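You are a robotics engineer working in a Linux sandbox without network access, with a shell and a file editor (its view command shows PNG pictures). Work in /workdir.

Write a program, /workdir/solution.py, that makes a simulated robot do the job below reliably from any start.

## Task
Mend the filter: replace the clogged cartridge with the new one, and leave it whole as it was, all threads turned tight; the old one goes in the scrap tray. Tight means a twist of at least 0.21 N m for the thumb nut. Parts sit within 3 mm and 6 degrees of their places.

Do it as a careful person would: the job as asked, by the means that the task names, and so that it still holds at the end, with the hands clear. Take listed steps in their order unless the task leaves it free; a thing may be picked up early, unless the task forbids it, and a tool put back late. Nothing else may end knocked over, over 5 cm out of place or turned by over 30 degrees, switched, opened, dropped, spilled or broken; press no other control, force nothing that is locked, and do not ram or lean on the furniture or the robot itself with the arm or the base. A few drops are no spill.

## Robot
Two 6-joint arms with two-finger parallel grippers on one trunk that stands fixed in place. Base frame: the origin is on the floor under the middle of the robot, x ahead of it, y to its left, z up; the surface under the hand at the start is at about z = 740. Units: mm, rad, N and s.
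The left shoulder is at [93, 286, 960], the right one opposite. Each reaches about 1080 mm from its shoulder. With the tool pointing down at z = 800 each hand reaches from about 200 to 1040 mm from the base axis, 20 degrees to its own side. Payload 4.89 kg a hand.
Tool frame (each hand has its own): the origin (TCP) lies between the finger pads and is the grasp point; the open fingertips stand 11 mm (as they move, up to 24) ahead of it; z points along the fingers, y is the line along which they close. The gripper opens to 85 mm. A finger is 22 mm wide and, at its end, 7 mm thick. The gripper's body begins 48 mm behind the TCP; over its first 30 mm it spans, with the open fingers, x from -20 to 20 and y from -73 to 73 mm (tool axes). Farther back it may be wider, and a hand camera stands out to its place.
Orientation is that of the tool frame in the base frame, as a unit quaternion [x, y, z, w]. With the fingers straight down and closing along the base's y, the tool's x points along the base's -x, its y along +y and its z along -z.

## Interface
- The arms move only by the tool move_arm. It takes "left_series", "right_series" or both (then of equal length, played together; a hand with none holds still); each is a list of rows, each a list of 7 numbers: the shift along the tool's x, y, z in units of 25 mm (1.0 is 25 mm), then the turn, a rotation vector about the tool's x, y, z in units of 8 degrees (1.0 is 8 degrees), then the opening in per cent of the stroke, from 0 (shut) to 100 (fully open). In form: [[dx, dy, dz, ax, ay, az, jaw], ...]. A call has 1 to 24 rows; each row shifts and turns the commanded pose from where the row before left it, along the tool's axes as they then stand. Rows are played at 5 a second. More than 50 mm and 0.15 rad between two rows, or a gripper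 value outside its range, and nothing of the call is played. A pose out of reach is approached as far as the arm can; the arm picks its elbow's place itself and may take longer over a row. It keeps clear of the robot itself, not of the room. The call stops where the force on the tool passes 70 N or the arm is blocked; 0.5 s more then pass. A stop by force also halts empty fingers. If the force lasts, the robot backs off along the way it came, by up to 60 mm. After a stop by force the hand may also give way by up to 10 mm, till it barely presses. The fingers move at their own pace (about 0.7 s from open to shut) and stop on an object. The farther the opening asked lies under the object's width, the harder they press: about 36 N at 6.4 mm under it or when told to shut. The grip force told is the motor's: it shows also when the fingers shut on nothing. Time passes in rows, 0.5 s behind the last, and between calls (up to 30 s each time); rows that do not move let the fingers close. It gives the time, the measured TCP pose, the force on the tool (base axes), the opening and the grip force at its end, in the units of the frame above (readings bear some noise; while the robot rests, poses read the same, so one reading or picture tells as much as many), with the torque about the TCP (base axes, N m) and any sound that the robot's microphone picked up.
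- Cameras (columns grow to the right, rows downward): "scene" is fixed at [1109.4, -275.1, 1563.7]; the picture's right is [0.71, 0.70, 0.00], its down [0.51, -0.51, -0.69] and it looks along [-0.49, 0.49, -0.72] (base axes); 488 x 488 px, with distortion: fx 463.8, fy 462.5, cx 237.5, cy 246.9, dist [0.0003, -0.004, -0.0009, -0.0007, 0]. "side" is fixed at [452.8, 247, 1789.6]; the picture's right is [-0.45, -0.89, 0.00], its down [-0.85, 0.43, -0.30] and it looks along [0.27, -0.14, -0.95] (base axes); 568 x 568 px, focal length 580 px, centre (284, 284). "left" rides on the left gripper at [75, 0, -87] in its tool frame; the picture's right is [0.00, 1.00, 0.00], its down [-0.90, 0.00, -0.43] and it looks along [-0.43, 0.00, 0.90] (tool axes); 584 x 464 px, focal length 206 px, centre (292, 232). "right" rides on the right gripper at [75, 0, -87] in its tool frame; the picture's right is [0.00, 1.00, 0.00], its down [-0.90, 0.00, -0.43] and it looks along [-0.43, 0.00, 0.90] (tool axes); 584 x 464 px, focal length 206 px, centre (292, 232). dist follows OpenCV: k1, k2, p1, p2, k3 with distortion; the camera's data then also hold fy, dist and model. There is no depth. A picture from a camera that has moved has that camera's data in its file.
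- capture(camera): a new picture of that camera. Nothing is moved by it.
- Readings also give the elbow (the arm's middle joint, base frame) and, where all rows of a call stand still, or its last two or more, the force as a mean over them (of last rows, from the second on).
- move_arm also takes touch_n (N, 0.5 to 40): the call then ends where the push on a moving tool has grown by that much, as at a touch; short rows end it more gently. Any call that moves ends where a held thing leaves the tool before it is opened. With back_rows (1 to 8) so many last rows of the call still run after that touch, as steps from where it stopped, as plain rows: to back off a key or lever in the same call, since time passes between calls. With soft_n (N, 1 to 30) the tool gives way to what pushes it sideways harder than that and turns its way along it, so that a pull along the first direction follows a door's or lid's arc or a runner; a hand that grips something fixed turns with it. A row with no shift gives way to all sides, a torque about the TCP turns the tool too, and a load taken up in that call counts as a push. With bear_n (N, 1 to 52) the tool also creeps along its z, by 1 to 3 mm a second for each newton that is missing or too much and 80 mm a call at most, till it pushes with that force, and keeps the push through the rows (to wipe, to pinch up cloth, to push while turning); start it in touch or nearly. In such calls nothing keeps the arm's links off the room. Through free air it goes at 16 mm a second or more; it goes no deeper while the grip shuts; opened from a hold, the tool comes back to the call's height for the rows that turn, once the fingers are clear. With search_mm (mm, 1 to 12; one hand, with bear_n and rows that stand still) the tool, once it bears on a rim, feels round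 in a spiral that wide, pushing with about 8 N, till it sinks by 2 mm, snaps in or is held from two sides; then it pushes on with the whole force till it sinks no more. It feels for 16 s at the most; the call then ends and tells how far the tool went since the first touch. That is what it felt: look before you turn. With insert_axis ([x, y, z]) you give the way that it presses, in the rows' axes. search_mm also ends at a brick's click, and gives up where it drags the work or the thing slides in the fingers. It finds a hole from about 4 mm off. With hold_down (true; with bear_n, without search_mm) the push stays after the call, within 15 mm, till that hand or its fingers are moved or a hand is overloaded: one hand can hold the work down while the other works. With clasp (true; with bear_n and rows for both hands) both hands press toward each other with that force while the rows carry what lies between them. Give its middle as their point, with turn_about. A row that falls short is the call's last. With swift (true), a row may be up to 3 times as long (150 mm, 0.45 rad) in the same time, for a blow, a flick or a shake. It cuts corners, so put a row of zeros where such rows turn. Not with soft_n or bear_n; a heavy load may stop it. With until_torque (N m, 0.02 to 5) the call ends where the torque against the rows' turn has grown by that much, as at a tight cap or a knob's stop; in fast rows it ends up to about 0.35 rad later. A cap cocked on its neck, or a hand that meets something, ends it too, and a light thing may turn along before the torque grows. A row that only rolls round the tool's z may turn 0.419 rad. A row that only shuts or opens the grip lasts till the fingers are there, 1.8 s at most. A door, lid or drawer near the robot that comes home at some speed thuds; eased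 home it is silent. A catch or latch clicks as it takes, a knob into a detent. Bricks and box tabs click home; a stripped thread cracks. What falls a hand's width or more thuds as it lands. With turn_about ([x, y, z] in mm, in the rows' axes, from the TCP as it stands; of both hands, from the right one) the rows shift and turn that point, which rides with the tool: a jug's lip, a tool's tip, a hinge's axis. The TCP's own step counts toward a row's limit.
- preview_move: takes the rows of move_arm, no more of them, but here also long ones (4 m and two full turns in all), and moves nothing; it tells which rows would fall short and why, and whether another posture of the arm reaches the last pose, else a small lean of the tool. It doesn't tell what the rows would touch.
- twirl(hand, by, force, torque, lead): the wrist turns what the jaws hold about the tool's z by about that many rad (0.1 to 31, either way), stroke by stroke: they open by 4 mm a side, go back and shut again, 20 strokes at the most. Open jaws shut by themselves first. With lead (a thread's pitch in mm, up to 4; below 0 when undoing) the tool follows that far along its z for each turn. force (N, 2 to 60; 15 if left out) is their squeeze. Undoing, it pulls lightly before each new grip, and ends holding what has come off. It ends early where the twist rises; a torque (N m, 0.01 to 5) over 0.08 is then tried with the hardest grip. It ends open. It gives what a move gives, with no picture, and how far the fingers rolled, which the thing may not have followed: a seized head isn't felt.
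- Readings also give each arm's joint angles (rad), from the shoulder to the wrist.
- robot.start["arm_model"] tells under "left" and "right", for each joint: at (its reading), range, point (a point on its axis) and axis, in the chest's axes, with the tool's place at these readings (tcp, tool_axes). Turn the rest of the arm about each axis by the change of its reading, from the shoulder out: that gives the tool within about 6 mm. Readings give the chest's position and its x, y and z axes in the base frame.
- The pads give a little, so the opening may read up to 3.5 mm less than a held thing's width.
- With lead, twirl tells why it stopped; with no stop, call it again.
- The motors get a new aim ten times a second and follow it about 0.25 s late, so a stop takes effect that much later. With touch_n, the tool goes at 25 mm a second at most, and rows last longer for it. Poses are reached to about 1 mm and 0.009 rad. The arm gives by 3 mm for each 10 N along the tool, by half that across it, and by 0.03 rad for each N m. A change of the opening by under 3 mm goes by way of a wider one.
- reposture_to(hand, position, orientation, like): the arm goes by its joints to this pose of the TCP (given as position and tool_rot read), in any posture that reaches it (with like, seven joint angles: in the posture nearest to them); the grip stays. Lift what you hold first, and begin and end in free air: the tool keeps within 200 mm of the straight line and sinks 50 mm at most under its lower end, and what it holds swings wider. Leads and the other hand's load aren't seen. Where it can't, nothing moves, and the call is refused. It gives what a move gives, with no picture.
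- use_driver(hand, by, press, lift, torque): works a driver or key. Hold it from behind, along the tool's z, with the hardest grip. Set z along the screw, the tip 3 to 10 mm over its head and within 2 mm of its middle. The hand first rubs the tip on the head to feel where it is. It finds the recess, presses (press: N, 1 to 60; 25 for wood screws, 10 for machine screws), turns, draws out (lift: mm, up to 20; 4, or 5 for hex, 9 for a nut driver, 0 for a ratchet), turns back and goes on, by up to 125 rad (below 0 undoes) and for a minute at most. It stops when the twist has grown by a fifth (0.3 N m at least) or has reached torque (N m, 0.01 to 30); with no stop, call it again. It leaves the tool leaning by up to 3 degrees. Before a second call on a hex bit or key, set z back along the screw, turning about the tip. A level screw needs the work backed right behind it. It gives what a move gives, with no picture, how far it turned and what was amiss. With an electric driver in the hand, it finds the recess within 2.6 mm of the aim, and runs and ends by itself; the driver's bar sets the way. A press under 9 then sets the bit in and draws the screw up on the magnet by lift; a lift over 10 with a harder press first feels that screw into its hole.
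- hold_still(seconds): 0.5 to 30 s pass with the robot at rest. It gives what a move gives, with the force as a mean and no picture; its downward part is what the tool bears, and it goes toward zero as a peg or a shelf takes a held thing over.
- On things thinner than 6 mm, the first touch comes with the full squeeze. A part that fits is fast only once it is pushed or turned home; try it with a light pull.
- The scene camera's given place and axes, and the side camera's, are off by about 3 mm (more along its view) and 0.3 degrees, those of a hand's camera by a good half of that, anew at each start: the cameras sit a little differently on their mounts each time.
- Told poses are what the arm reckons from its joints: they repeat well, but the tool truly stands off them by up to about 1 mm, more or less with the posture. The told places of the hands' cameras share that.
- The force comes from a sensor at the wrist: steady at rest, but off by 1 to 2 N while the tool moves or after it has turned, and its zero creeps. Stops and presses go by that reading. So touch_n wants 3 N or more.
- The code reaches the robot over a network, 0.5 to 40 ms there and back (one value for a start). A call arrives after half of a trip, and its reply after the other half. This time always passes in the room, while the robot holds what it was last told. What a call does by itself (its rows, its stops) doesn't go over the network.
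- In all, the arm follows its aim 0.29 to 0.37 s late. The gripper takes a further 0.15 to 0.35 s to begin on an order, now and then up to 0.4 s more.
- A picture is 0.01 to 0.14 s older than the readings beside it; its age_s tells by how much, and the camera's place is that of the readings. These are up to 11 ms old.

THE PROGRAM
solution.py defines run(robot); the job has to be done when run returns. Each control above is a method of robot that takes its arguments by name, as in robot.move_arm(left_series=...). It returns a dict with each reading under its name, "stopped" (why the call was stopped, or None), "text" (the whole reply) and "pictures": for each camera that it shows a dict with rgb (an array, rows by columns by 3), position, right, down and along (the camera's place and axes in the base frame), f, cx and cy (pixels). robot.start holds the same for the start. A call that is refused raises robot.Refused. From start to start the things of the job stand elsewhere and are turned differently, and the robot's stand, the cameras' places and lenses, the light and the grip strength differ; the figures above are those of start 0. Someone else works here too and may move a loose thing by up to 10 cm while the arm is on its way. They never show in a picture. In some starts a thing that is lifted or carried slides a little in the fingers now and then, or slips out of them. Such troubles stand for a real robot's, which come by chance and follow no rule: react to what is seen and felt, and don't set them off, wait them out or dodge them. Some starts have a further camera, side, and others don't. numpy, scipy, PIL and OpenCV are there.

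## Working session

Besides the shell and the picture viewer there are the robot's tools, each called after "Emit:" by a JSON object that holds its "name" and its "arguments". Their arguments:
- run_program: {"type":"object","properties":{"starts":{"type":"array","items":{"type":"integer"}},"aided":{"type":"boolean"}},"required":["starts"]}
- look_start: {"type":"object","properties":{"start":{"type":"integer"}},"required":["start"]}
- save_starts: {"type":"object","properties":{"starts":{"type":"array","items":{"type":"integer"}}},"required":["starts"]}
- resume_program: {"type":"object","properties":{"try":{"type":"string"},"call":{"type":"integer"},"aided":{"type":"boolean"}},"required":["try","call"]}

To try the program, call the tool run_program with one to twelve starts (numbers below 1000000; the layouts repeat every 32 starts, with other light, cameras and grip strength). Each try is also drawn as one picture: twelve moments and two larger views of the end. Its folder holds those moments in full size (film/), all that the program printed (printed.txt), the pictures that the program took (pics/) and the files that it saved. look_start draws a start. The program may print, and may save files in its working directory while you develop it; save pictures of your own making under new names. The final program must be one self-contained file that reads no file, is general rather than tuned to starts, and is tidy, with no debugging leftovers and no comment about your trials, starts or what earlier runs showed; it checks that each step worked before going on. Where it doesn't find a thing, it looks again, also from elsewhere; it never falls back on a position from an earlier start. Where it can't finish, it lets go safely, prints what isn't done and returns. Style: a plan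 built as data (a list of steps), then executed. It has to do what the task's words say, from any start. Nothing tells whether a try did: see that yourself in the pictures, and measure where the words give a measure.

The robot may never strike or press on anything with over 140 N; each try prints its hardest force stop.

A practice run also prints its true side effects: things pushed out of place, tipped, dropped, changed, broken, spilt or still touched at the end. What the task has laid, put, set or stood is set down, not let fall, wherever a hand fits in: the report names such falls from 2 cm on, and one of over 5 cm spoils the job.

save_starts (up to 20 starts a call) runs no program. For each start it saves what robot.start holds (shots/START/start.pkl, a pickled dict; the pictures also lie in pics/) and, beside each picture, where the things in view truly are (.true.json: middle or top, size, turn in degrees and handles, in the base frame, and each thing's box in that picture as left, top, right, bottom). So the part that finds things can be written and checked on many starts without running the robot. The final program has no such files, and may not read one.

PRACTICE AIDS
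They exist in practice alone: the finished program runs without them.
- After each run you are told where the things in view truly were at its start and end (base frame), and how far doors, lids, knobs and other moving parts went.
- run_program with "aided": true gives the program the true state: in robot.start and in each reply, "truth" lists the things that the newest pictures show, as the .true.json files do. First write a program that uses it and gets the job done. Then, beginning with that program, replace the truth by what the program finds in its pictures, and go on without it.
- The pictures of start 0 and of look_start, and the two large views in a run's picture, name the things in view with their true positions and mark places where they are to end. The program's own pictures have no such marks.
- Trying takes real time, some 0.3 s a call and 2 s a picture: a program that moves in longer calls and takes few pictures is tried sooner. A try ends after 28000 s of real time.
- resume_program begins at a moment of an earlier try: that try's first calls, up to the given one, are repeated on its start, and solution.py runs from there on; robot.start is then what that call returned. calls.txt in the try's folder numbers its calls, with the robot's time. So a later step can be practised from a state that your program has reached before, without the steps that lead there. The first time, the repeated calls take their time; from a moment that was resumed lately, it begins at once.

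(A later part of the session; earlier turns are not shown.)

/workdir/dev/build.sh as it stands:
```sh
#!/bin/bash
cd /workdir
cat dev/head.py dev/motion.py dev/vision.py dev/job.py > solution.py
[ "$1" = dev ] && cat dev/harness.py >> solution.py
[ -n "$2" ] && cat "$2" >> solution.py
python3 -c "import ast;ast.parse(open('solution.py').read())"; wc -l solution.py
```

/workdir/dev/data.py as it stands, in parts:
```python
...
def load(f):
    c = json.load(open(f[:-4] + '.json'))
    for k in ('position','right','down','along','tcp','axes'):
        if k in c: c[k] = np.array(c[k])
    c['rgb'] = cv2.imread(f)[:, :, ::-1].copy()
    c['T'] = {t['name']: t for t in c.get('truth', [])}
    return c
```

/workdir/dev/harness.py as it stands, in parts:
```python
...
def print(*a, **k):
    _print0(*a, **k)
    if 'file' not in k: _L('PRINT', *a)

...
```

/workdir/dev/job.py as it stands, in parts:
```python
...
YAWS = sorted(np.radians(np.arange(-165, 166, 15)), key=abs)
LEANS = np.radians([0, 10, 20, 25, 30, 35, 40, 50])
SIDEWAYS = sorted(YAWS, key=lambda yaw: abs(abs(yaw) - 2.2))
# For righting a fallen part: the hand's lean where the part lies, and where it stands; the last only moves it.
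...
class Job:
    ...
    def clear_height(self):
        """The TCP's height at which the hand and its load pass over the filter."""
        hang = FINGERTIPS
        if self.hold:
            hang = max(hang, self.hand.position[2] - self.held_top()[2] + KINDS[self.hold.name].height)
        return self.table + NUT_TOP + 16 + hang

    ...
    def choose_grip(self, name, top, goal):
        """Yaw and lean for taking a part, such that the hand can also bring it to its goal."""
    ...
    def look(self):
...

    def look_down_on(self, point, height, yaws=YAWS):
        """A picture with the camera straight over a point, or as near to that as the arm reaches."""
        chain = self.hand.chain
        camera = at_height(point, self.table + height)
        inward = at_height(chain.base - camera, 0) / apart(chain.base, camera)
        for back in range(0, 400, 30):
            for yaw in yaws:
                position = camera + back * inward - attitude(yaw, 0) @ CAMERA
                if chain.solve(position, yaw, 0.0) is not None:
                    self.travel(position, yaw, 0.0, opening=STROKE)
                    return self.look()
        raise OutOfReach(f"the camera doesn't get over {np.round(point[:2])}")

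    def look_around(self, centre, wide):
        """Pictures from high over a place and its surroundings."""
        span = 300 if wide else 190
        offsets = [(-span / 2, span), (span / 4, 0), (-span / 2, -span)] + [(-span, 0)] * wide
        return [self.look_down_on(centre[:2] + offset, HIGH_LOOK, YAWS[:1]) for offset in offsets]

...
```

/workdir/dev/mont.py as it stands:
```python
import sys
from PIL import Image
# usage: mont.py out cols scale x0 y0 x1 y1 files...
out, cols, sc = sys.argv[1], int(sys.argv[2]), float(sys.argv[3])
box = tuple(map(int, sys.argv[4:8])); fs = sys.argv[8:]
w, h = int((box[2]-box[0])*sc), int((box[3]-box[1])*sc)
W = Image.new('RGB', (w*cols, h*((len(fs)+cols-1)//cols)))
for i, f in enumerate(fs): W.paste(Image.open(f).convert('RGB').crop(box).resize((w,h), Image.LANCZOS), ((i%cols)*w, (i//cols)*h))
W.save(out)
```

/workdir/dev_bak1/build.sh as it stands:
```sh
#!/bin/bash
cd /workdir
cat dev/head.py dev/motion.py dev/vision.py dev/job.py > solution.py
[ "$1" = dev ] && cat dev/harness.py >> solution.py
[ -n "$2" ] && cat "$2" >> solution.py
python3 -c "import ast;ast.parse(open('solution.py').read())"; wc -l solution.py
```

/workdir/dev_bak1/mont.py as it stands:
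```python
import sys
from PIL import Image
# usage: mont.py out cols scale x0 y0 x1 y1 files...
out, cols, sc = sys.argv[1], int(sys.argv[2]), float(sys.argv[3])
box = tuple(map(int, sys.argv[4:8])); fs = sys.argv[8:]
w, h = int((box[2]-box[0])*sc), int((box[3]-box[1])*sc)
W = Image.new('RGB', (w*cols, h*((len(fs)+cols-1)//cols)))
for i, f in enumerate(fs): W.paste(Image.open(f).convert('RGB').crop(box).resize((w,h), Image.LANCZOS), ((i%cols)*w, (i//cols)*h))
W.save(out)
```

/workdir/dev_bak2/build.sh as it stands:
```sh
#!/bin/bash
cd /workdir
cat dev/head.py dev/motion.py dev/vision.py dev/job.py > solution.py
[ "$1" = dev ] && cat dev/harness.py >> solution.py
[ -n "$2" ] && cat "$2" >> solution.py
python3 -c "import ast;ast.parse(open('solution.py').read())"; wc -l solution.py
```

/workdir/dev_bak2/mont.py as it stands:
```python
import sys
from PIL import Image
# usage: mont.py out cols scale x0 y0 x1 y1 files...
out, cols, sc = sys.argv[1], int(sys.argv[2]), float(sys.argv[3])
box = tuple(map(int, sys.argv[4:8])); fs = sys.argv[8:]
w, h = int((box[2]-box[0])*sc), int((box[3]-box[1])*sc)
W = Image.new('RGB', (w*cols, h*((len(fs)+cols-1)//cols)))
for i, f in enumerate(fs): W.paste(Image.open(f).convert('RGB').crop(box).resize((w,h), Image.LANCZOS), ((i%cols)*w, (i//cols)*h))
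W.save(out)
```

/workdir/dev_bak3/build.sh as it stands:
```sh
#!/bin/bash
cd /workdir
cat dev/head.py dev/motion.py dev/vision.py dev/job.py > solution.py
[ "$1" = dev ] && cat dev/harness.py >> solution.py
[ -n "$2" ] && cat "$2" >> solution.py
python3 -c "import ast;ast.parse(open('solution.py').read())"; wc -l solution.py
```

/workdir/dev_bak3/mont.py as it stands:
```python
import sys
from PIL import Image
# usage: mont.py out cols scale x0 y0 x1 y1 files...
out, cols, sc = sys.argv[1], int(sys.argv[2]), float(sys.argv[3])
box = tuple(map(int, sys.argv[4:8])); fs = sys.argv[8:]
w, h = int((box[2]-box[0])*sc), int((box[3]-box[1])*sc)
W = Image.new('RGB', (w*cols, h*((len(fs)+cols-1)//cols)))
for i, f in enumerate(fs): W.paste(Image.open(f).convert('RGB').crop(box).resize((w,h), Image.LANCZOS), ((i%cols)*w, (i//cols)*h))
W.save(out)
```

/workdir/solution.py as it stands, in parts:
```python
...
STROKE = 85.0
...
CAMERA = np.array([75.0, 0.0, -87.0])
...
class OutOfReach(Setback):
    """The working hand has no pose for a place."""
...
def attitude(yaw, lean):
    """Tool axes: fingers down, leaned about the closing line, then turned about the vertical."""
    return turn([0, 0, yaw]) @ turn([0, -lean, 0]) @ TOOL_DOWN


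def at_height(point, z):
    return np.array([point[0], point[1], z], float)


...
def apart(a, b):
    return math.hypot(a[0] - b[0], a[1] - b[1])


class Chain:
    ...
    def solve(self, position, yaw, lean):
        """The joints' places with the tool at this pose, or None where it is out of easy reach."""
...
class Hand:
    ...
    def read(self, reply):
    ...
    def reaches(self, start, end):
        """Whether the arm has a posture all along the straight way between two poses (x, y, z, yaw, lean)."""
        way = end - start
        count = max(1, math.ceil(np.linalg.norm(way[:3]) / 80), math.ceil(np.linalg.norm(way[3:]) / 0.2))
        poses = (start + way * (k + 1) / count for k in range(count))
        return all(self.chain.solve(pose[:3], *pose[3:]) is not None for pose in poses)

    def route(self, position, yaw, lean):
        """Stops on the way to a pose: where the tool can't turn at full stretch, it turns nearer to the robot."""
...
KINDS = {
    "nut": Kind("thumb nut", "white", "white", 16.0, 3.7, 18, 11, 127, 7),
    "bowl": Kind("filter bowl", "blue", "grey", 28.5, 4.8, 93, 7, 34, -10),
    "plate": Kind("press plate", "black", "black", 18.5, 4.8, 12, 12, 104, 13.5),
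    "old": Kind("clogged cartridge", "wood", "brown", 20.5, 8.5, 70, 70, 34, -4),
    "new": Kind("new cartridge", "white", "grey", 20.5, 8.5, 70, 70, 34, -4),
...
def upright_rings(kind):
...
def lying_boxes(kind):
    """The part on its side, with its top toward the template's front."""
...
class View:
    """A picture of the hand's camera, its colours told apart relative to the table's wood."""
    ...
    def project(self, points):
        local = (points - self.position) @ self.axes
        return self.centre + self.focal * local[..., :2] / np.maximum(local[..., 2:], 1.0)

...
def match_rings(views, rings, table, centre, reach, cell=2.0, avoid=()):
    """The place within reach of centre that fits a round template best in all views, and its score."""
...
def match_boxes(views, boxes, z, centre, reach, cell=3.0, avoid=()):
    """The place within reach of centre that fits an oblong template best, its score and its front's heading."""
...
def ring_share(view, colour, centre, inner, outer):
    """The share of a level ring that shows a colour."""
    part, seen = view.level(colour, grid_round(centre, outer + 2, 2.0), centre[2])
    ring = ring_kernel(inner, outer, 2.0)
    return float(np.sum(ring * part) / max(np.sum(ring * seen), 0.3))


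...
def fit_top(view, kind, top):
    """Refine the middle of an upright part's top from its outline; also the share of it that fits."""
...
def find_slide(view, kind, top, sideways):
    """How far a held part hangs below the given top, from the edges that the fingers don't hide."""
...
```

View /workdir/runs/031_start24/film.png

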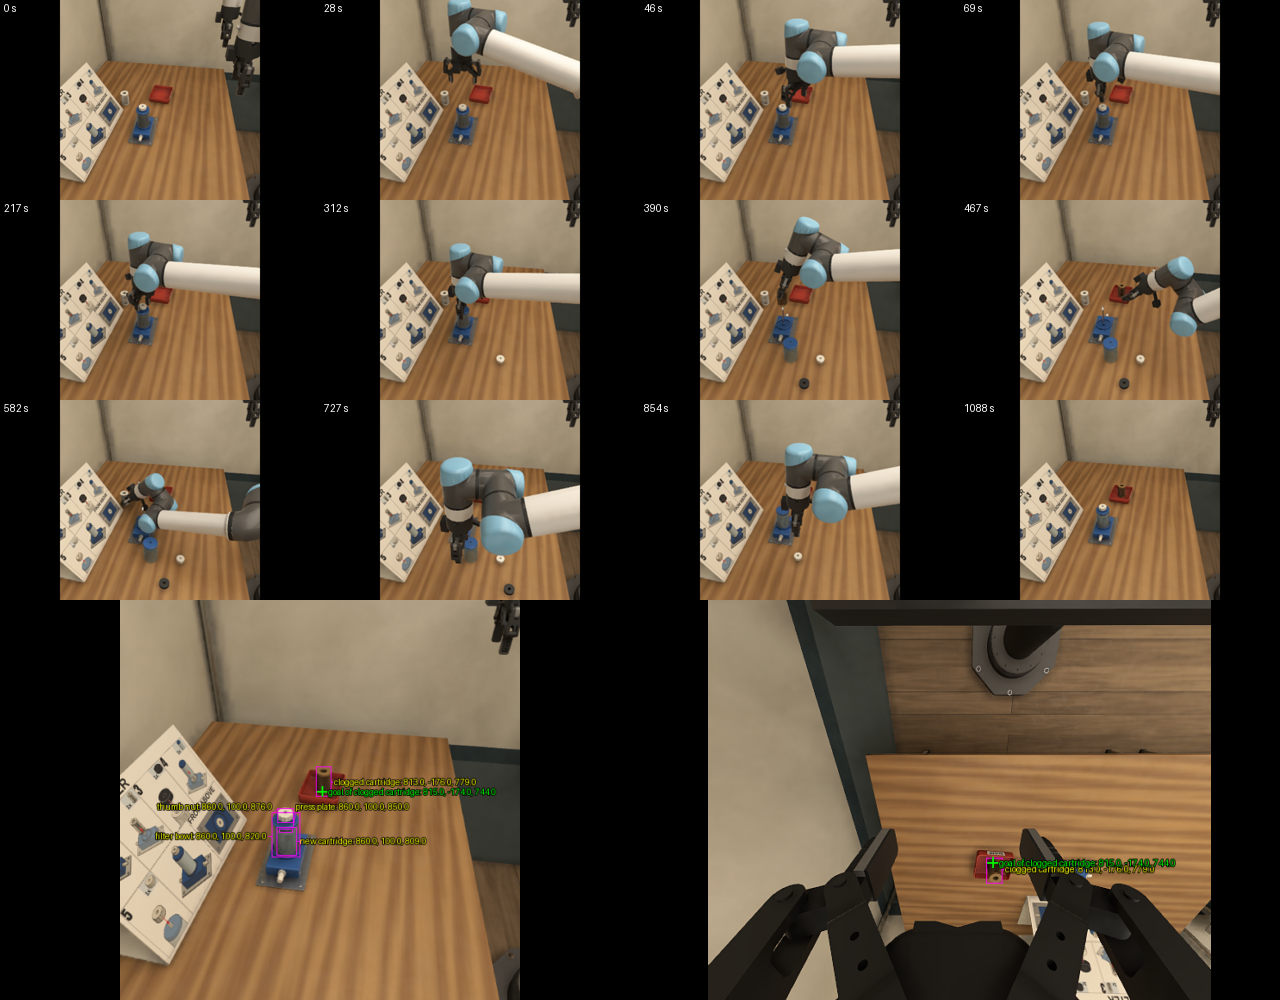

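```bash
cd /workdir && python3 - <<'E'
import json,glob,re
calls={int(l.split()[0]):l.strip() for l in open('runs/031_start24/calls.txt') if l[0].isdigit()}
for f in sorted(glob.glob('runs/031_start24/pics/*_left.json')):
    d=json.load(open(f)); n=int(f.split('/')[-1][:3])
    print(n, [round(v) for v in d['position']], [round(v,2) for v in d['along']], end=' | ')
    if n%2: print()
E
echo; head -3 runs/031_start24/calls.txt; grep -n capture runs/031_start24/calls.txt | awk '{printf "%d:%s ", NR, $2}'
python3 dev/mont.py pics/end3.png 3 1.0 120 600 520 1000 runs/031_start23/film.png runs/031_start28/film.png runs/031_start29/film.png
```

```text
0 [452, 191, 1180] [0.43, -0.0, -0.9] | 8 [624, 251, 1140] [0.43, -0.0, -0.9] | 12 [740, 74, 1140] [0.43, -0.0, -0.9] | 15 [624, -130, 1141] [0.43, -0.0, -0.9] | 
19 [854, 99, 1140] [0.11, 0.41, -0.9] | 
22 [789, 106, 1088] [0.43, -0.0, -0.9] | 27 [858, 152, 1028] [-0.0, -0.43, -0.9] | 
31 [859, 96, 1087] [-0.38, -0.21, -0.9] | 
35 [819, 111, 1019] [0.43, -0.01, -0.9] | 
39 [859, 96, 1044] [-0.37, 0.21, -0.9] | 
44 [859, 41, 1028] [-0.0, 0.43, -0.9] | 49 [782, 96, 1018] [0.43, 0.0, -0.9] | 
76 [918, 52, 995] [-0.33, 0.28, -0.9] | 79 [918, 52, 1017] [-0.34, 0.28, -0.9] | 
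82 [603, 249, 1016] [0.44, -0.0, -0.9] | 87 [604, 249, 853] [0.44, 0.0, -0.9] | 
98 [784, 100, 945] [0.43, -0.0, -0.9] | 101 [784, 100, 1073] [0.43, -0.0, -0.9] | 
104 [724, 250, 1074] [0.43, -0.0, -0.9] | 109 [724, 249, 911] [0.43, -0.0, -0.9] | 
119 [784, 100, 958] [0.43, -0.0, -0.9] | 
122 [784, 100, 1016] [0.43, -0.0, -0.9] | 126 [655, 360, 1016] [0.43, -0.0, -0.9] | 130 [655, 360, 854] [0.43, -0.0, -0.9] | 136 [767, -140, 1139] [-0.11, 0.42, -0.9] | 142 [759, 100, 897] [0.71, -0.0, -0.7] | 146 [758, 100, 1023] [0.71, -0.0, -0.7] | 149 [716, -150, 1023] [0.69, -0.19, -0.7] | 
153 [716, -150, 868] [0.69, -0.19, -0.7] | 
161 [767, -136, 1141] [-0.11, 0.42, -0.9] | 
164 [892, -26, 1022] [-0.11, 0.42, -0.9] | 167 [866, -12, 1141] [-0.21, 0.37, -0.9] | 
170 [866, -11, 1142] [-0.21, 0.37, -0.9] | 181 [900, -28, 1021] [-0.22, 0.37, -0.9] | 
184 [873, -14, 1141] [-0.3, 0.3, -0.9] | 187 [873, -14, 1141] [-0.3, 0.3, -0.9] | 
198 [895, -25, 1021] [-0.21, 0.37, -0.9] | 202 [869, -11, 1140] [-0.3, 0.3, -0.9] | 205 [869, -12, 1141] [-0.3, 0.3, -0.9] | 
216 [889, -23, 1021] [-0.11, 0.42, -0.9] | 219 [863, -10, 1140] [-0.21, 0.37, -0.9] | 
222 [863, -10, 1140] [-0.21, 0.37, -0.9] | 233 [896, -26, 1021] [-0.21, 0.37, -0.9] | 
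236 [871, -11, 1141] [-0.3, 0.3, -0.9] | 239 [871, -11, 1141] [-0.3, 0.3, -0.9] | 
260 [756, -24, 1021] [0.43, 0.0, -0.9] | 263 [756, -24, 1140] [0.3, 0.3, -0.9] | 
266 [756, -24, 1140] [0.3, 0.3, -0.9] | 269 [744, -18, 1142] [0.37, 0.21, -0.9] | 
283 [679, -41, 1020] [0.42, 0.0, -0.91] | 
286 [685, -48, 1020] [0.42, 0.0, -0.91] | 291 [610, -48, 937] [0.42, 0.0, -0.91] | 
298 [610, -48, 894] [0.42, 0.0, -0.91] | 301 [611, -48, 1056] [0.42, 0.0, -0.91] | 
305 [786, 100, 1054] [0.42, 0.0, -0.91] | 
310 [785, 99, 928] [0.42, 0.0, -0.91] | 315 [730, 361, 1019] [0.43, -0.01, -0.9] | 
320 [656, 360, 878] [0.43, -0.01, -0.9] | 328 [730, 359, 1020] [0.43, -0.01, -0.9] | 331 [640, 369, 1021] [0.43, -0.01, -0.9] | 
336 [565, 369, 878] [0.43, -0.01, -0.9] | 343 [565, 370, 853] [0.43, -0.01, -0.9] | 
346 [565, 370, 1015] [0.43, -0.01, -0.9] | 349 [784, 100, 1016] [0.43, -0.01, -0.9] | 
354 [785, 100, 957] [0.43, -0.01, -0.9] | 360 [800, 249, 1022] [0.43, 0.0, -0.9] | 365 [726, 249, 960] [0.43, 0.0, -0.9] | 
372 [724, 250, 911] [0.43, 0.0, -0.9] | 375 [724, 249, 1073] [0.43, 0.0, -0.9] | 
378 [784, 100, 1072] [0.43, 0.0, -0.9] | 386 [784, 100, 945] [0.43, 0.0, -0.9] | 392 [679, 249, 1020] [0.43, -0.0, -0.9] | 397 [604, 248, 884] [0.43, -0.0, -0.9] | 
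404 [604, 249, 853] [0.43, -0.0, -0.9] | 407 [604, 249, 1014] [0.43, -0.0, -0.9] | 
410 [785, 101, 1014] [0.43, -0.0, -0.9] | 412 [785, 101, 1014] [0.43, -0.0, -0.9] | 416 [695, 250, 1013] [0.43, -0.0, -0.9] | 420 [695, 250, 851] [0.43, -0.0, -0.9] | 430 [770, 250, 1021] [0.43, -0.0, -0.9] | 435 [695, 250, 884] [0.43, -0.0, -0.9] | 
442 [695, 250, 853] [0.43, -0.0, -0.9] | 445 [694, 250, 1014] [0.43, -0.0, -0.9] | 
448 [784, 100, 1014] [0.43, -0.0, -0.9] | 454 [784, 100, 988] [0.43, -0.0, -0.9] | 
1 1.5 s move_arm
2 3.0 s move_arm
3 4.0 s move_arm
1:8.8 2:12.6 3:16.4 4:20.7 5:24.7 6:32.0 7:35.5 8:41.4 9:47.3 10:52.1 11:57.4 12:280.4 13:282.7 14:288.4 15:298.3 16:312.9 17:317.2 18:320.7 19:330.4 20:343.8 21:346.7 22:351.5 23:361.4 24:370.0 25:386.7 26:391.0 27:395.5 28:405.1 29:416.3 30:419.8 31:423.1 32:425.5 33:453.5 34:456.5 35:458.9 36:488.8 37:491.9 38:494.3 39:522.7 40:525.8 41:528.2 42:557.2 43:560.3 44:562.8 45:615.3 46:618.5 47:620.4 48:623.1 49:659.6 50:661.6 51:669.0 52:676.9 53:682.1 54:686.2 55:695.0 56:701.2 57:710.3 58:728.4 59:730.8 60:740.5 61:747.5 62:752.6 63:758.0 64:764.4 65:769.4 66:775.9 67:783.8 68:789.0 69:792.7 70:804.3 71:809.7 72:818.6 73:825.9 74:831.0 75:835.2 76:836.3 77:840.6 78:849.9 79:871.2 80:880.0 81:887.6 82:892.7 83:896.3 84:901.1 
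```

View /workdir/pics/end3.png

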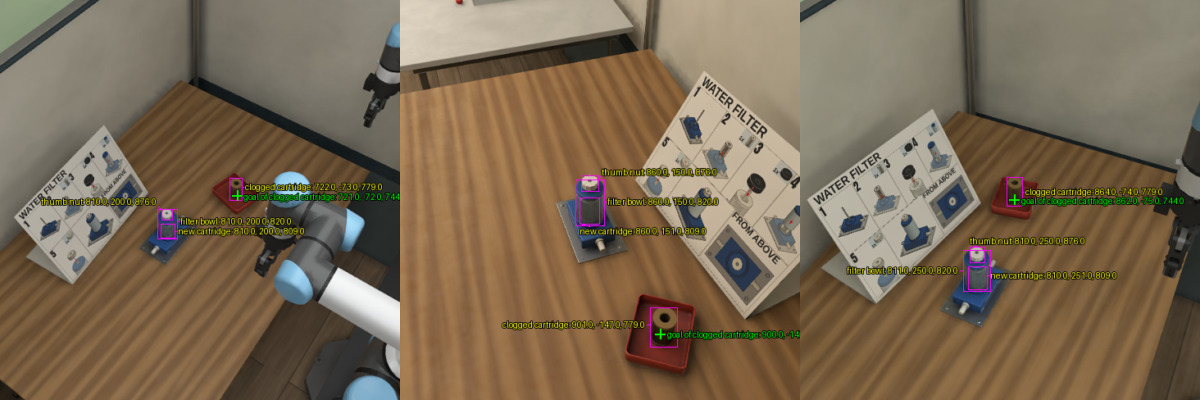

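```bash
cd /workdir && d=runs/031_start24/pics; python3 dev/mont.py pics/s24.png 4 1.1 140 30 440 280 $d/{161,164,167,170,181,184,198,216,233,239,260,283}_left.png; for s in 23 28 29; do python3 - $s <<'E'
import json,glob,sys
s=sys.argv[1]
fs=sorted(glob.glob(f'runs/031_start{s}/pics/*_left.json'))
print(s,[(f.split('/')[-1][:3],[round(v) for v in json.load(open(f))['position']]) for f in fs[-14:]])
E
done
```

```text
23 [('209', [735, 202, 1015]), ('218', [734, 201, 957]), ('223', [750, 350, 1021]), ('228', [675, 350, 959]), ('233', [676, 350, 911]), ('236', [676, 350, 1072]), ('240', [736, 200, 1071]), ('245', [736, 200, 951]), ('250', [630, 359, 1020]), ('255', [555, 361, 883]), ('263', [555, 360, 852]), ('266', [554, 360, 1013]), ('269', [733, 200, 1013]), ('277', [734, 200, 986])]
28 [('223', [785, 151, 956]), ('229', [801, 300, 1020]), ('234', [726, 300, 959]), ('238', [726, 300, 911]), ('241', [726, 300, 1071]), ('244', [784, 150, 1072]), ('252', [785, 150, 948]), ('257', [679, 308, 1020]), ('262', [604, 311, 884]), ('266', [604, 311, 853]), ('270', [604, 311, 1012]), ('273', [784, 151, 1012]), ('280', [785, 150, 994]), ('286', [784, 150, 986])]
29 [('240', [734, 249, 1014]), ('248', [735, 250, 957]), ('253', [757, 411, 1020]), ('258', [684, 410, 958]), ('266', [682, 410, 910]), ('269', [682, 410, 1072]), ('272', [734, 250, 1073]), ('280', [734, 250, 951]), ('286', [640, 409, 1020]), ('291', [565, 410, 884]), ('298', [565, 409, 852]), ('301', [565, 409, 1014]), ('304', [734, 250, 1014]), ('311', [735, 250, 987])]
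```

View /workdir/pics/s24.png

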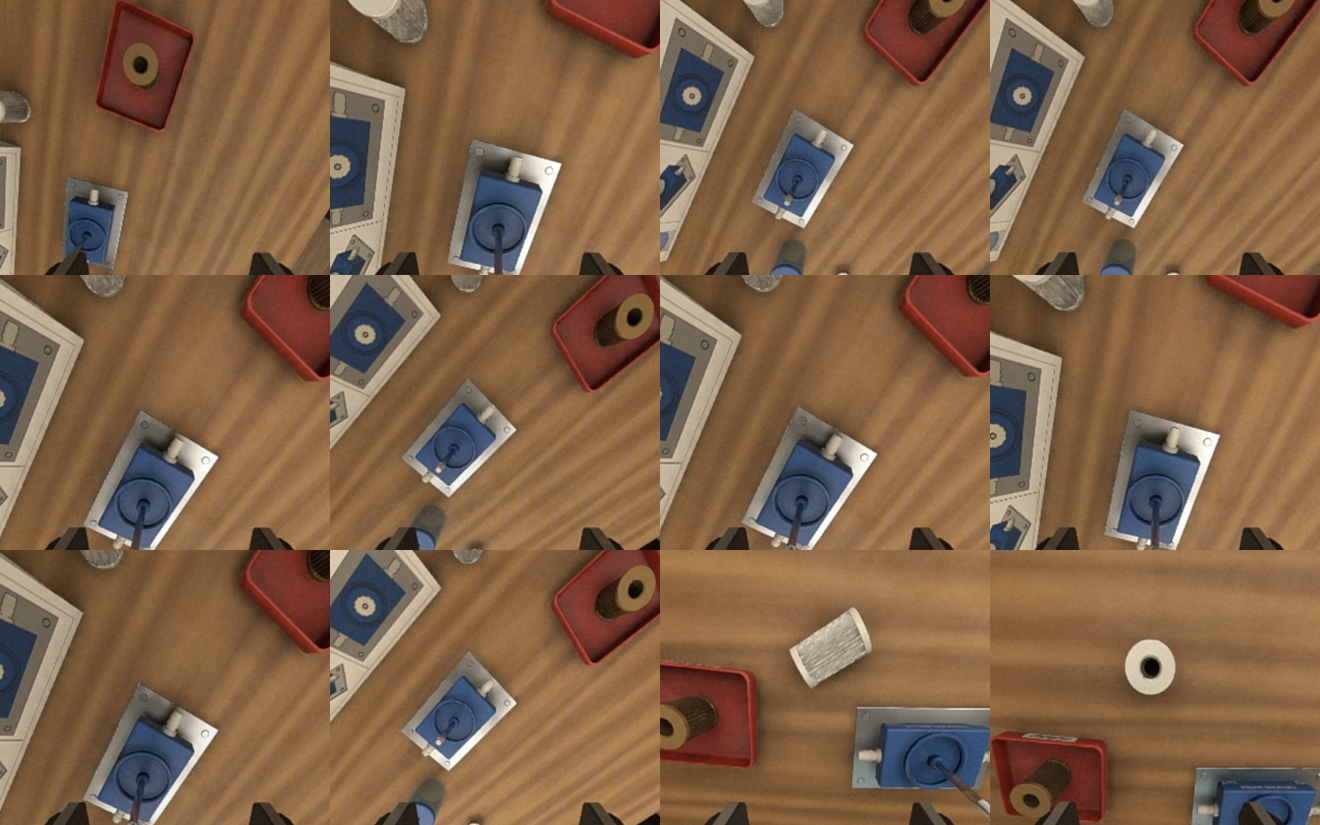

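```bash
cd /workdir && d=runs/031_start24/pics; python3 dev/mont.py pics/s24b.png 2 1.0 0 0 584 300 $d/{164,167,181,239}_left.png; cat $d/164_left.json; cat > dev/t24.py <<'E'
import json, sys, numpy as np, cv2
sys.path.insert(0,'/workdir')
import solution as S
np.set_printoptions(precision=2, suppress=True)
for n in (164,167,170,181,184,198,216,233,239):
    f=f'/workdir/runs/031_start24/pics/{n:03d}_left'
    c=json.load(open(f+'.json')); c['rgb']=cv2.imread(f+'.png')[:,:,::-1]
    v=S.View(c,85,np.zeros(6)); k=S.KINDS['new']; g=np.array([1000.,-81])
    place,score=S.match_rings([v],S.upright_rings(k),740,g,125,1.5,[(860,100,55)])
    wood=S.ring_share(v,'wood',S.at_height(place,740),40,80)
    top,good=S.fit_top(v,k,S.at_height(place,810))
    fb=S.match_boxes([v],S.lying_boxes(k),740+k.radius,g,200,2.5)
    print(n,'off',round(S.apart(v.position,g)),'place',place,round(score,2),'wood',round(wood,2),'fit',top,round(good,2),'lying',fb[0],round(fb[1],2), 'px', v.project(S.at_height(g,810)))
E
python3 dev/t24.py
```

```text
{"position": [892.3, -25.8, 1021.5], "right": [-0.9675, -0.2529, -0.0038], "down": [-0.23, 0.8735, 0.429], "along": [-0.1052, 0.416, -0.9032], "f": 206.0, "cx": 292.0, "cy": 232.0, "age_s": 0.084}164 off 121 place [991.   -7.5] 0.38 wood 0.66 fit [996.49  -8.4  810.  ] 0.0 lying [1005.  -86.] 1.26 px [174.45  16.82]
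167 off 151 place [997.  -82.5] 0.55 wood 0.84 fit [1001.53  -86.58  810.  ] 0.6 lying [1007.5  -88.5] 1.32 px [223.29  17.  ]
170 off 151 place [997.  -82.5] 0.57 wood 0.84 fit [1001.46  -86.14  810.  ] 0.6 lying [1007.5  -88.5] 1.31 px [223.47  17.03]
181 off 113 place [992.5  -7.5] 0.39 wood 0.66 fit [999.54  -8.7  810.  ] 0.0 lying [840.   21.5] 1.23 px [208.17 -14.4 ]
184 off 144 place [995.5  -6. ] 0.35 wood 0.65 fit [1005.1    -7.95  810.  ] 0.34 lying [837.5  21.5] 1.19 px [255.18   4.79]
198 off 119 place [991.   -7.5] 0.39 wood 0.66 fit [997.7   -8.52 810.  ] 0.0 lying [840.   21.5] 1.23 px [204.06 -22.11]
216 off 125 place [989.5  -6. ] 0.38 wood 0.66 fit [996.96  -8.12 810.  ] 0.0 lying [1005.  -86.] 1.23 px [169.57   6.95]
233 off 117 place [992.5  -7.5] 0.38 wood 0.66 fit [999.47  -8.74 810.  ] 0.0 lying [840.   21.5] 1.23 px [205.62 -18.2 ]
239 off 147 place [995.5  -6. ] 0.35 wood 0.65 fit [1005.26   -7.81  810.  ] 0.39 lying [840.   21.5] 1.18 px [255.83   1.12]
```

View /workdir/pics/s24b.png

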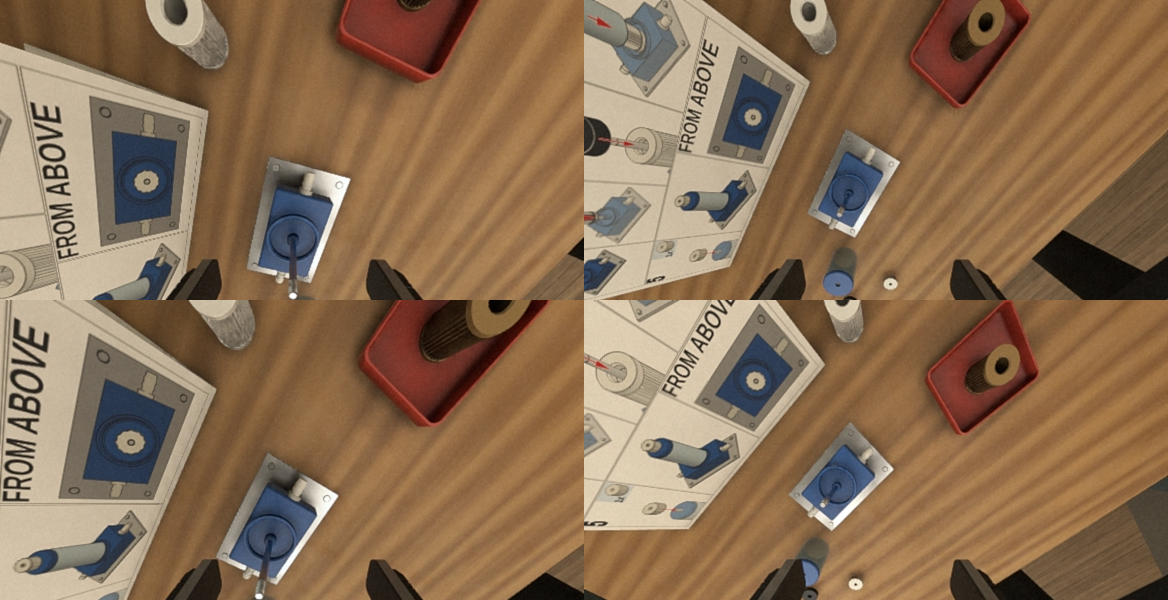

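```bash
cd /workdir && python3 dev/mont.py pics/plates.png 3 1.3 160 80 430 330 runs/031_start23/pics/240_left.png runs/031_start28/pics/244_left.png runs/031_start29/pics/272_left.png runs/031_start23/pics/218_left.png runs/031_start28/pics/223_left.png runs/031_start29/pics/248_left.png; python3 - <<'E'
import json,glob,sys
fs=sorted(glob.glob(f'runs/031_start26/pics/*_left.json'))
for f in fs[26:44]:
    d=json.load(open(f)); print(f.split('/')[-1][:3],[round(v) for v in d['position']],[round(v,2) for v in d['along']])
E
```

```text
138 [759, 150, 1022] [0.71, -0.0, -0.7]
141 [721, -144, 1024] [0.71, -0.0, -0.7]
146 [721, -145, 867] [0.71, -0.0, -0.7]
153 [794, -126, 1141] [-0.22, 0.37, -0.9]
156 [964, 175, 1020] [-0.22, 0.37, -0.9]
164 [867, 202, 906] [0.69, -0.19, -0.7]
168 [868, 202, 864] [0.69, -0.19, -0.7]
176 [965, 174, 1020] [-0.22, 0.37, -0.9]
184 [914, 262, 905] [0.36, -0.62, -0.7]
192 [914, 261, 863] [0.36, -0.62, -0.7]
195 [914, 262, 1024] [0.36, -0.62, -0.7]
198 [761, 151, 1024] [0.71, -0.0, -0.7]
206 [761, 150, 898] [0.71, -0.0, -0.7]
212 [870, 389, 1020] [0.43, -0.0, -0.9]
217 [795, 389, 878] [0.43, -0.0, -0.9]
221 [795, 389, 853] [0.43, -0.0, -0.9]
224 [795, 389, 1014] [0.43, -0.0, -0.9]
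227 [785, 150, 1015] [0.43, -0.0, -0.9]
```

View /workdir/pics/plates.png

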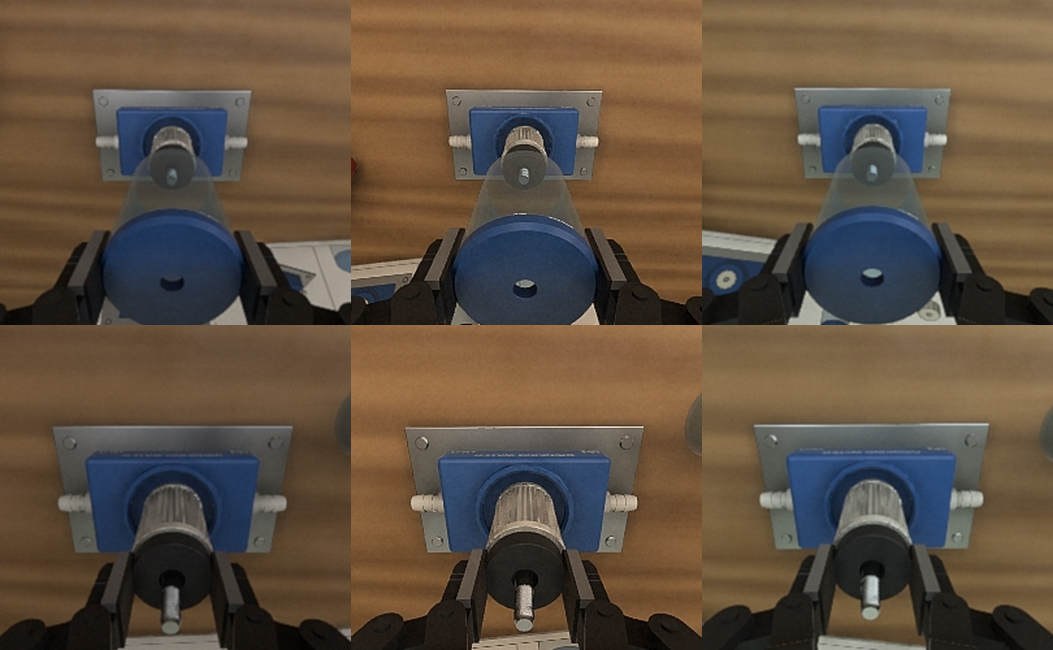

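```bash
cd /workdir && d=runs/031_start26/pics; python3 dev/mont.py pics/s26.png 3 1.4 150 120 440 400 $d/{164,168,176,184,192,195}_left.png; cat > dev/t26.py <<'E'
import json, sys, numpy as np, cv2
sys.path.insert(0,'/workdir')
import solution as S
np.set_printoptions(precision=2, suppress=True)
for n in (164,168,184,192):
    f=f'/workdir/runs/031_start26/pics/{n:03d}_left'
    c=json.load(open(f+'.json')); c['rgb']=cv2.imread(f+'.png')[:,:,::-1]
    v=S.View(c,41 if n in(168,192) else 61,np.zeros(6)); k=S.KINDS['new']
    top=np.array([964,175.5,810.])
    print(n, S.find_slide(v,k,top,v.axes[:,0]), S.fit_top(v,k,top))
E
python3 dev/t26.py
```

```text
164 1.25 (array([963.65, 176.29, 810.  ]), 0.7598088383674622)
168 -6.25 (array([965.38, 176.65, 810.  ]), 0.33320900797843933)
184 0.75 (array([963.71, 176.28, 810.  ]), 0.9547569155693054)
192 -0.25 (array([963.51, 175.05, 810.  ]), 0.7119806408882141)
```

View /workdir/pics/s26.png

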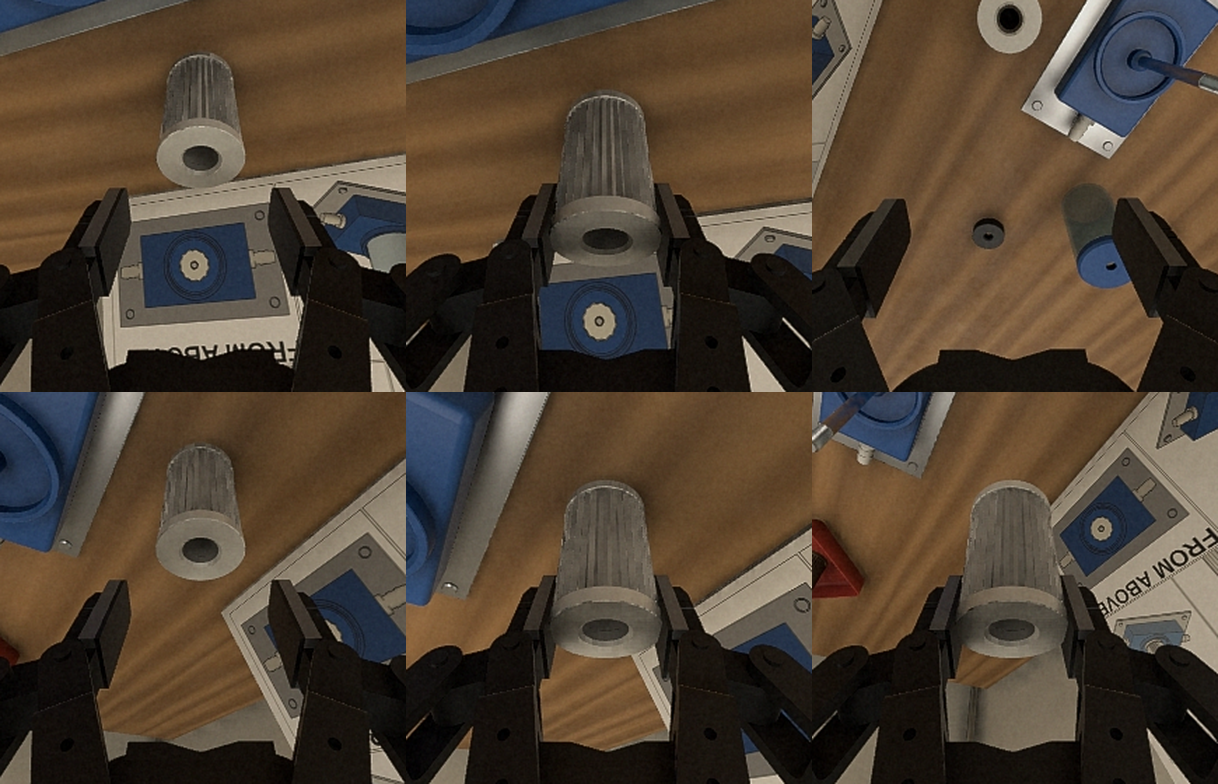

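```bash
cd /workdir && cp -r dev dev_bak4 && python3 - <<'E'
p='dev/job.py'; s=open(p).read()
old=s[s.index("    def look_down_on(self"):s.index("    def look_around(self")]
new='''    def look_down_on(self, point, height, yaws=YAWS):
        """A picture with the camera straight over a point, or as near to that as the arm reaches."""
        chain = self.hand.chain
        point = at_height(point, self.table + height + CAMERA[2])
        inward = at_height(chain.base - point, 0) / apart(chain.base, point)
        for (back, lean), yaw in itertools.product(STRETCHES, yaws):
            position = point + back * inward - at_height(attitude(yaw, lean) @ CAMERA, 0)
            if chain.solve(position, yaw, lean) is not None:
                self.travel(position, yaw, lean, opening=STROKE)
                return self.look()
        raise OutOfReach(f"the camera doesn't get over {np.round(point[:2])}")

'''
s=s.replace(old,new)
old2="SIDEWAYS = sorted("
new2='''# For looking at a far place: how far short of it the camera stays, and the lean that takes the camera farther out.
STRETCHES = sorted(itertools.product(range(0, 400, 30), (0.0, -0.44, -0.78)), key=lambda way: way[0] - 100 * way[1])
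SIDEWAYS = sorted('''
assert s.count(old2)==1
s=s.replace(old2,new2)
open(p,'w').write(s)
E
dev/build.sh; cat > dev/treach.py <<'E'
import pickle, sys, glob, time, itertools, numpy as np, math
sys.path.insert(0,'/workdir')
import solution as S
np.set_printoptions(precision=0, suppress=True)
st=pickle.load(open(sorted(glob.glob('/workdir/shots/*/start.pkl'))[0],'rb'))
class R: start=st
job=S.Job(R()); job.rod=np.array([860.,100]); 
res={}
def travel(position,yaw,lean,opening=None,clear=None):
    position=S.at_height(position,max(position[2],job.clear_height()))
    h=job.hand; h.aim=np.array([760,-100,1053.]); h.yaw=0; h.lean=0
    stops=h.route(position,yaw,lean)
    res.update(p=position,yaw=yaw,lean=lean,n=len(stops))
job.travel=travel; job.look=lambda:None
for pt in [(900,100),(964,176),(1000,176),(1000,-81),(1019,-77),(868,-240),(1060,-81),(1100,-100),(1150,-150),(950,-300),(300,286),(250,100)]:
  for H in (280,400):
    t=time.time()
    try: job.look_down_on(np.array(pt,float),H)
    except S.Setback as e: print(pt,H,e); continue
    A=S.attitude(res['yaw'],res['lean']); cam=res['p']+A@S.CAMERA
    cax=A@np.array([[0,1,0],[-.9,0,-.43],[-.43,0,.9]]).T
    l=(S.at_height(pt,810)-cam)@cax; px=np.array([292,232])+206*l[:2]/l[2]
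    try: g=np.degrees(job.choose_grip('new',S.at_height(pt,810),'table'))
    except S.Setback: g=None
    print(pt,H,'d',round(S.apart(pt,job.hand.chain.base)),'yaw/lean',np.degrees([res['yaw'],res['lean']]),'off',round(S.apart(cam,pt)),'camz',round(cam[2]),'px',px,'stops',res['n'],'grip',g,f'{time.time()-t:.1f}s')
E
python3 dev/treach.py
```

```text
1319 solution.py
(900, 100) 280 d 899 yaw/lean [75.  0.] off 0 camz 1020 px [292. 134.] stops 3 grip None 0.7s
(900, 100) 400 d 899 yaw/lean [120.   0.] off 0 camz 1140 px [292. 134.] stops 3 grip None 0.7s
(964, 176) 280 d 936 yaw/lean [120.   0.] off 0 camz 1020 px [292. 134.] stops 3 grip [ 0. 20.] 0.3s
(964, 176) 400 d 936 yaw/lean [135.   0.] off 30 camz 1140 px [281. 113.] stops 3 grip [ 0. 20.] 0.4s
(1000, 176) 280 d 971 yaw/lean [120.   0.] off 30 camz 1020 px [268. 107.] stops 3 grip [ 0. 20.] 0.4s
(1000, 176) 400 d 971 yaw/lean [135. -25.] off 0 camz 1164 px [292. 231.] stops 3 grip [ 0. 20.] 0.5s
(1000, -81) 280 d 1065 yaw/lean [120. -25.] off 60 camz 1044 px [264. 186.] stops 3 grip None 1.5s
(1000, -81) 400 d 1065 yaw/lean [120. -25.] off 90 camz 1164 px [264. 186.] stops 3 grip None 1.8s
(1019, -77) 280 d 1080 yaw/lean [135. -25.] off 60 camz 1044 px [276. 180.] stops 3 grip None 1.5s
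(1019, -77) 400 d 1080 yaw/lean [135. -25.] off 90 camz 1164 px [276. 181.] stops 3 grip None 1.8s
(868, -240) 280 d 1043 yaw/lean [120. -25.] off 30 camz 1044 px [283. 206.] stops 3 grip [-30.  40.] 1.0s
(868, -240) 400 d 1043 yaw/lean [120. -25.] off 60 camz 1164 px [280. 198.] stops 3 grip [-30.  40.] 1.3s
(1060, -81) 280 d 1119 yaw/lean [135. -25.] off 90 camz 1044 px [267. 155.] stops 3 grip None 1.7s
(1060, -81) 400 d 1119 yaw/lean [135. -45.] off 90 camz 1168 px [276. 253.] stops 3 grip None 2.1s
(1100, -100) 280 d 1163 yaw/lean [135. -25.] off 150 camz 1044 px [250. 105.] stops 3 grip None 2.4s
(1100, -100) 400 d 1163 yaw/lean [135. -25.] off 180 camz 1164 px [259. 131.] stops 3 grip None 2.6s
(1150, -150) 280 d 1230 yaw/lean [135. -25.] off 210 camz 1044 px [236.  53.] stops 3 grip None 2.9s
(1150, -150) 400 d 1230 yaw/lean [135. -25.] off 240 camz 1164 px [250.  97.] stops 3 grip None 3.3s
(950, -300) 280 d 1145 yaw/lean [120. -25.] off 120 camz 1044 px [254. 132.] stops 3 grip None 2.0s
(950, -300) 400 d 1145 yaw/lean [135. -25.] off 150 camz 1164 px [283. 144.] stops 3 grip None 2.3s
(300, 286) 280 d 275 yaw/lean [0. 0.] off 0 camz 1020 px [292. 134.] stops 1 grip [0. 0.] 0.0s
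(300, 286) 400 d 275 yaw/lean [0. 0.] off 0 camz 1140 px [292. 134.] stops 1 grip [0. 0.] 0.0s
(250, 100) 280 d 372 yaw/lean [0. 0.] off 0 camz 1020 px [292. 134.] stops 1 grip [0. 0.] 0.0s
(250, 100) 400 d 372 yaw/lean [0. 0.] off 0 camz 1140 px [292. 134.] stops 1 grip [0. 0.] 0.0s
```

```bash
cd /workdir && dev/build.sh dev
```

```text
1398 solution.py
```

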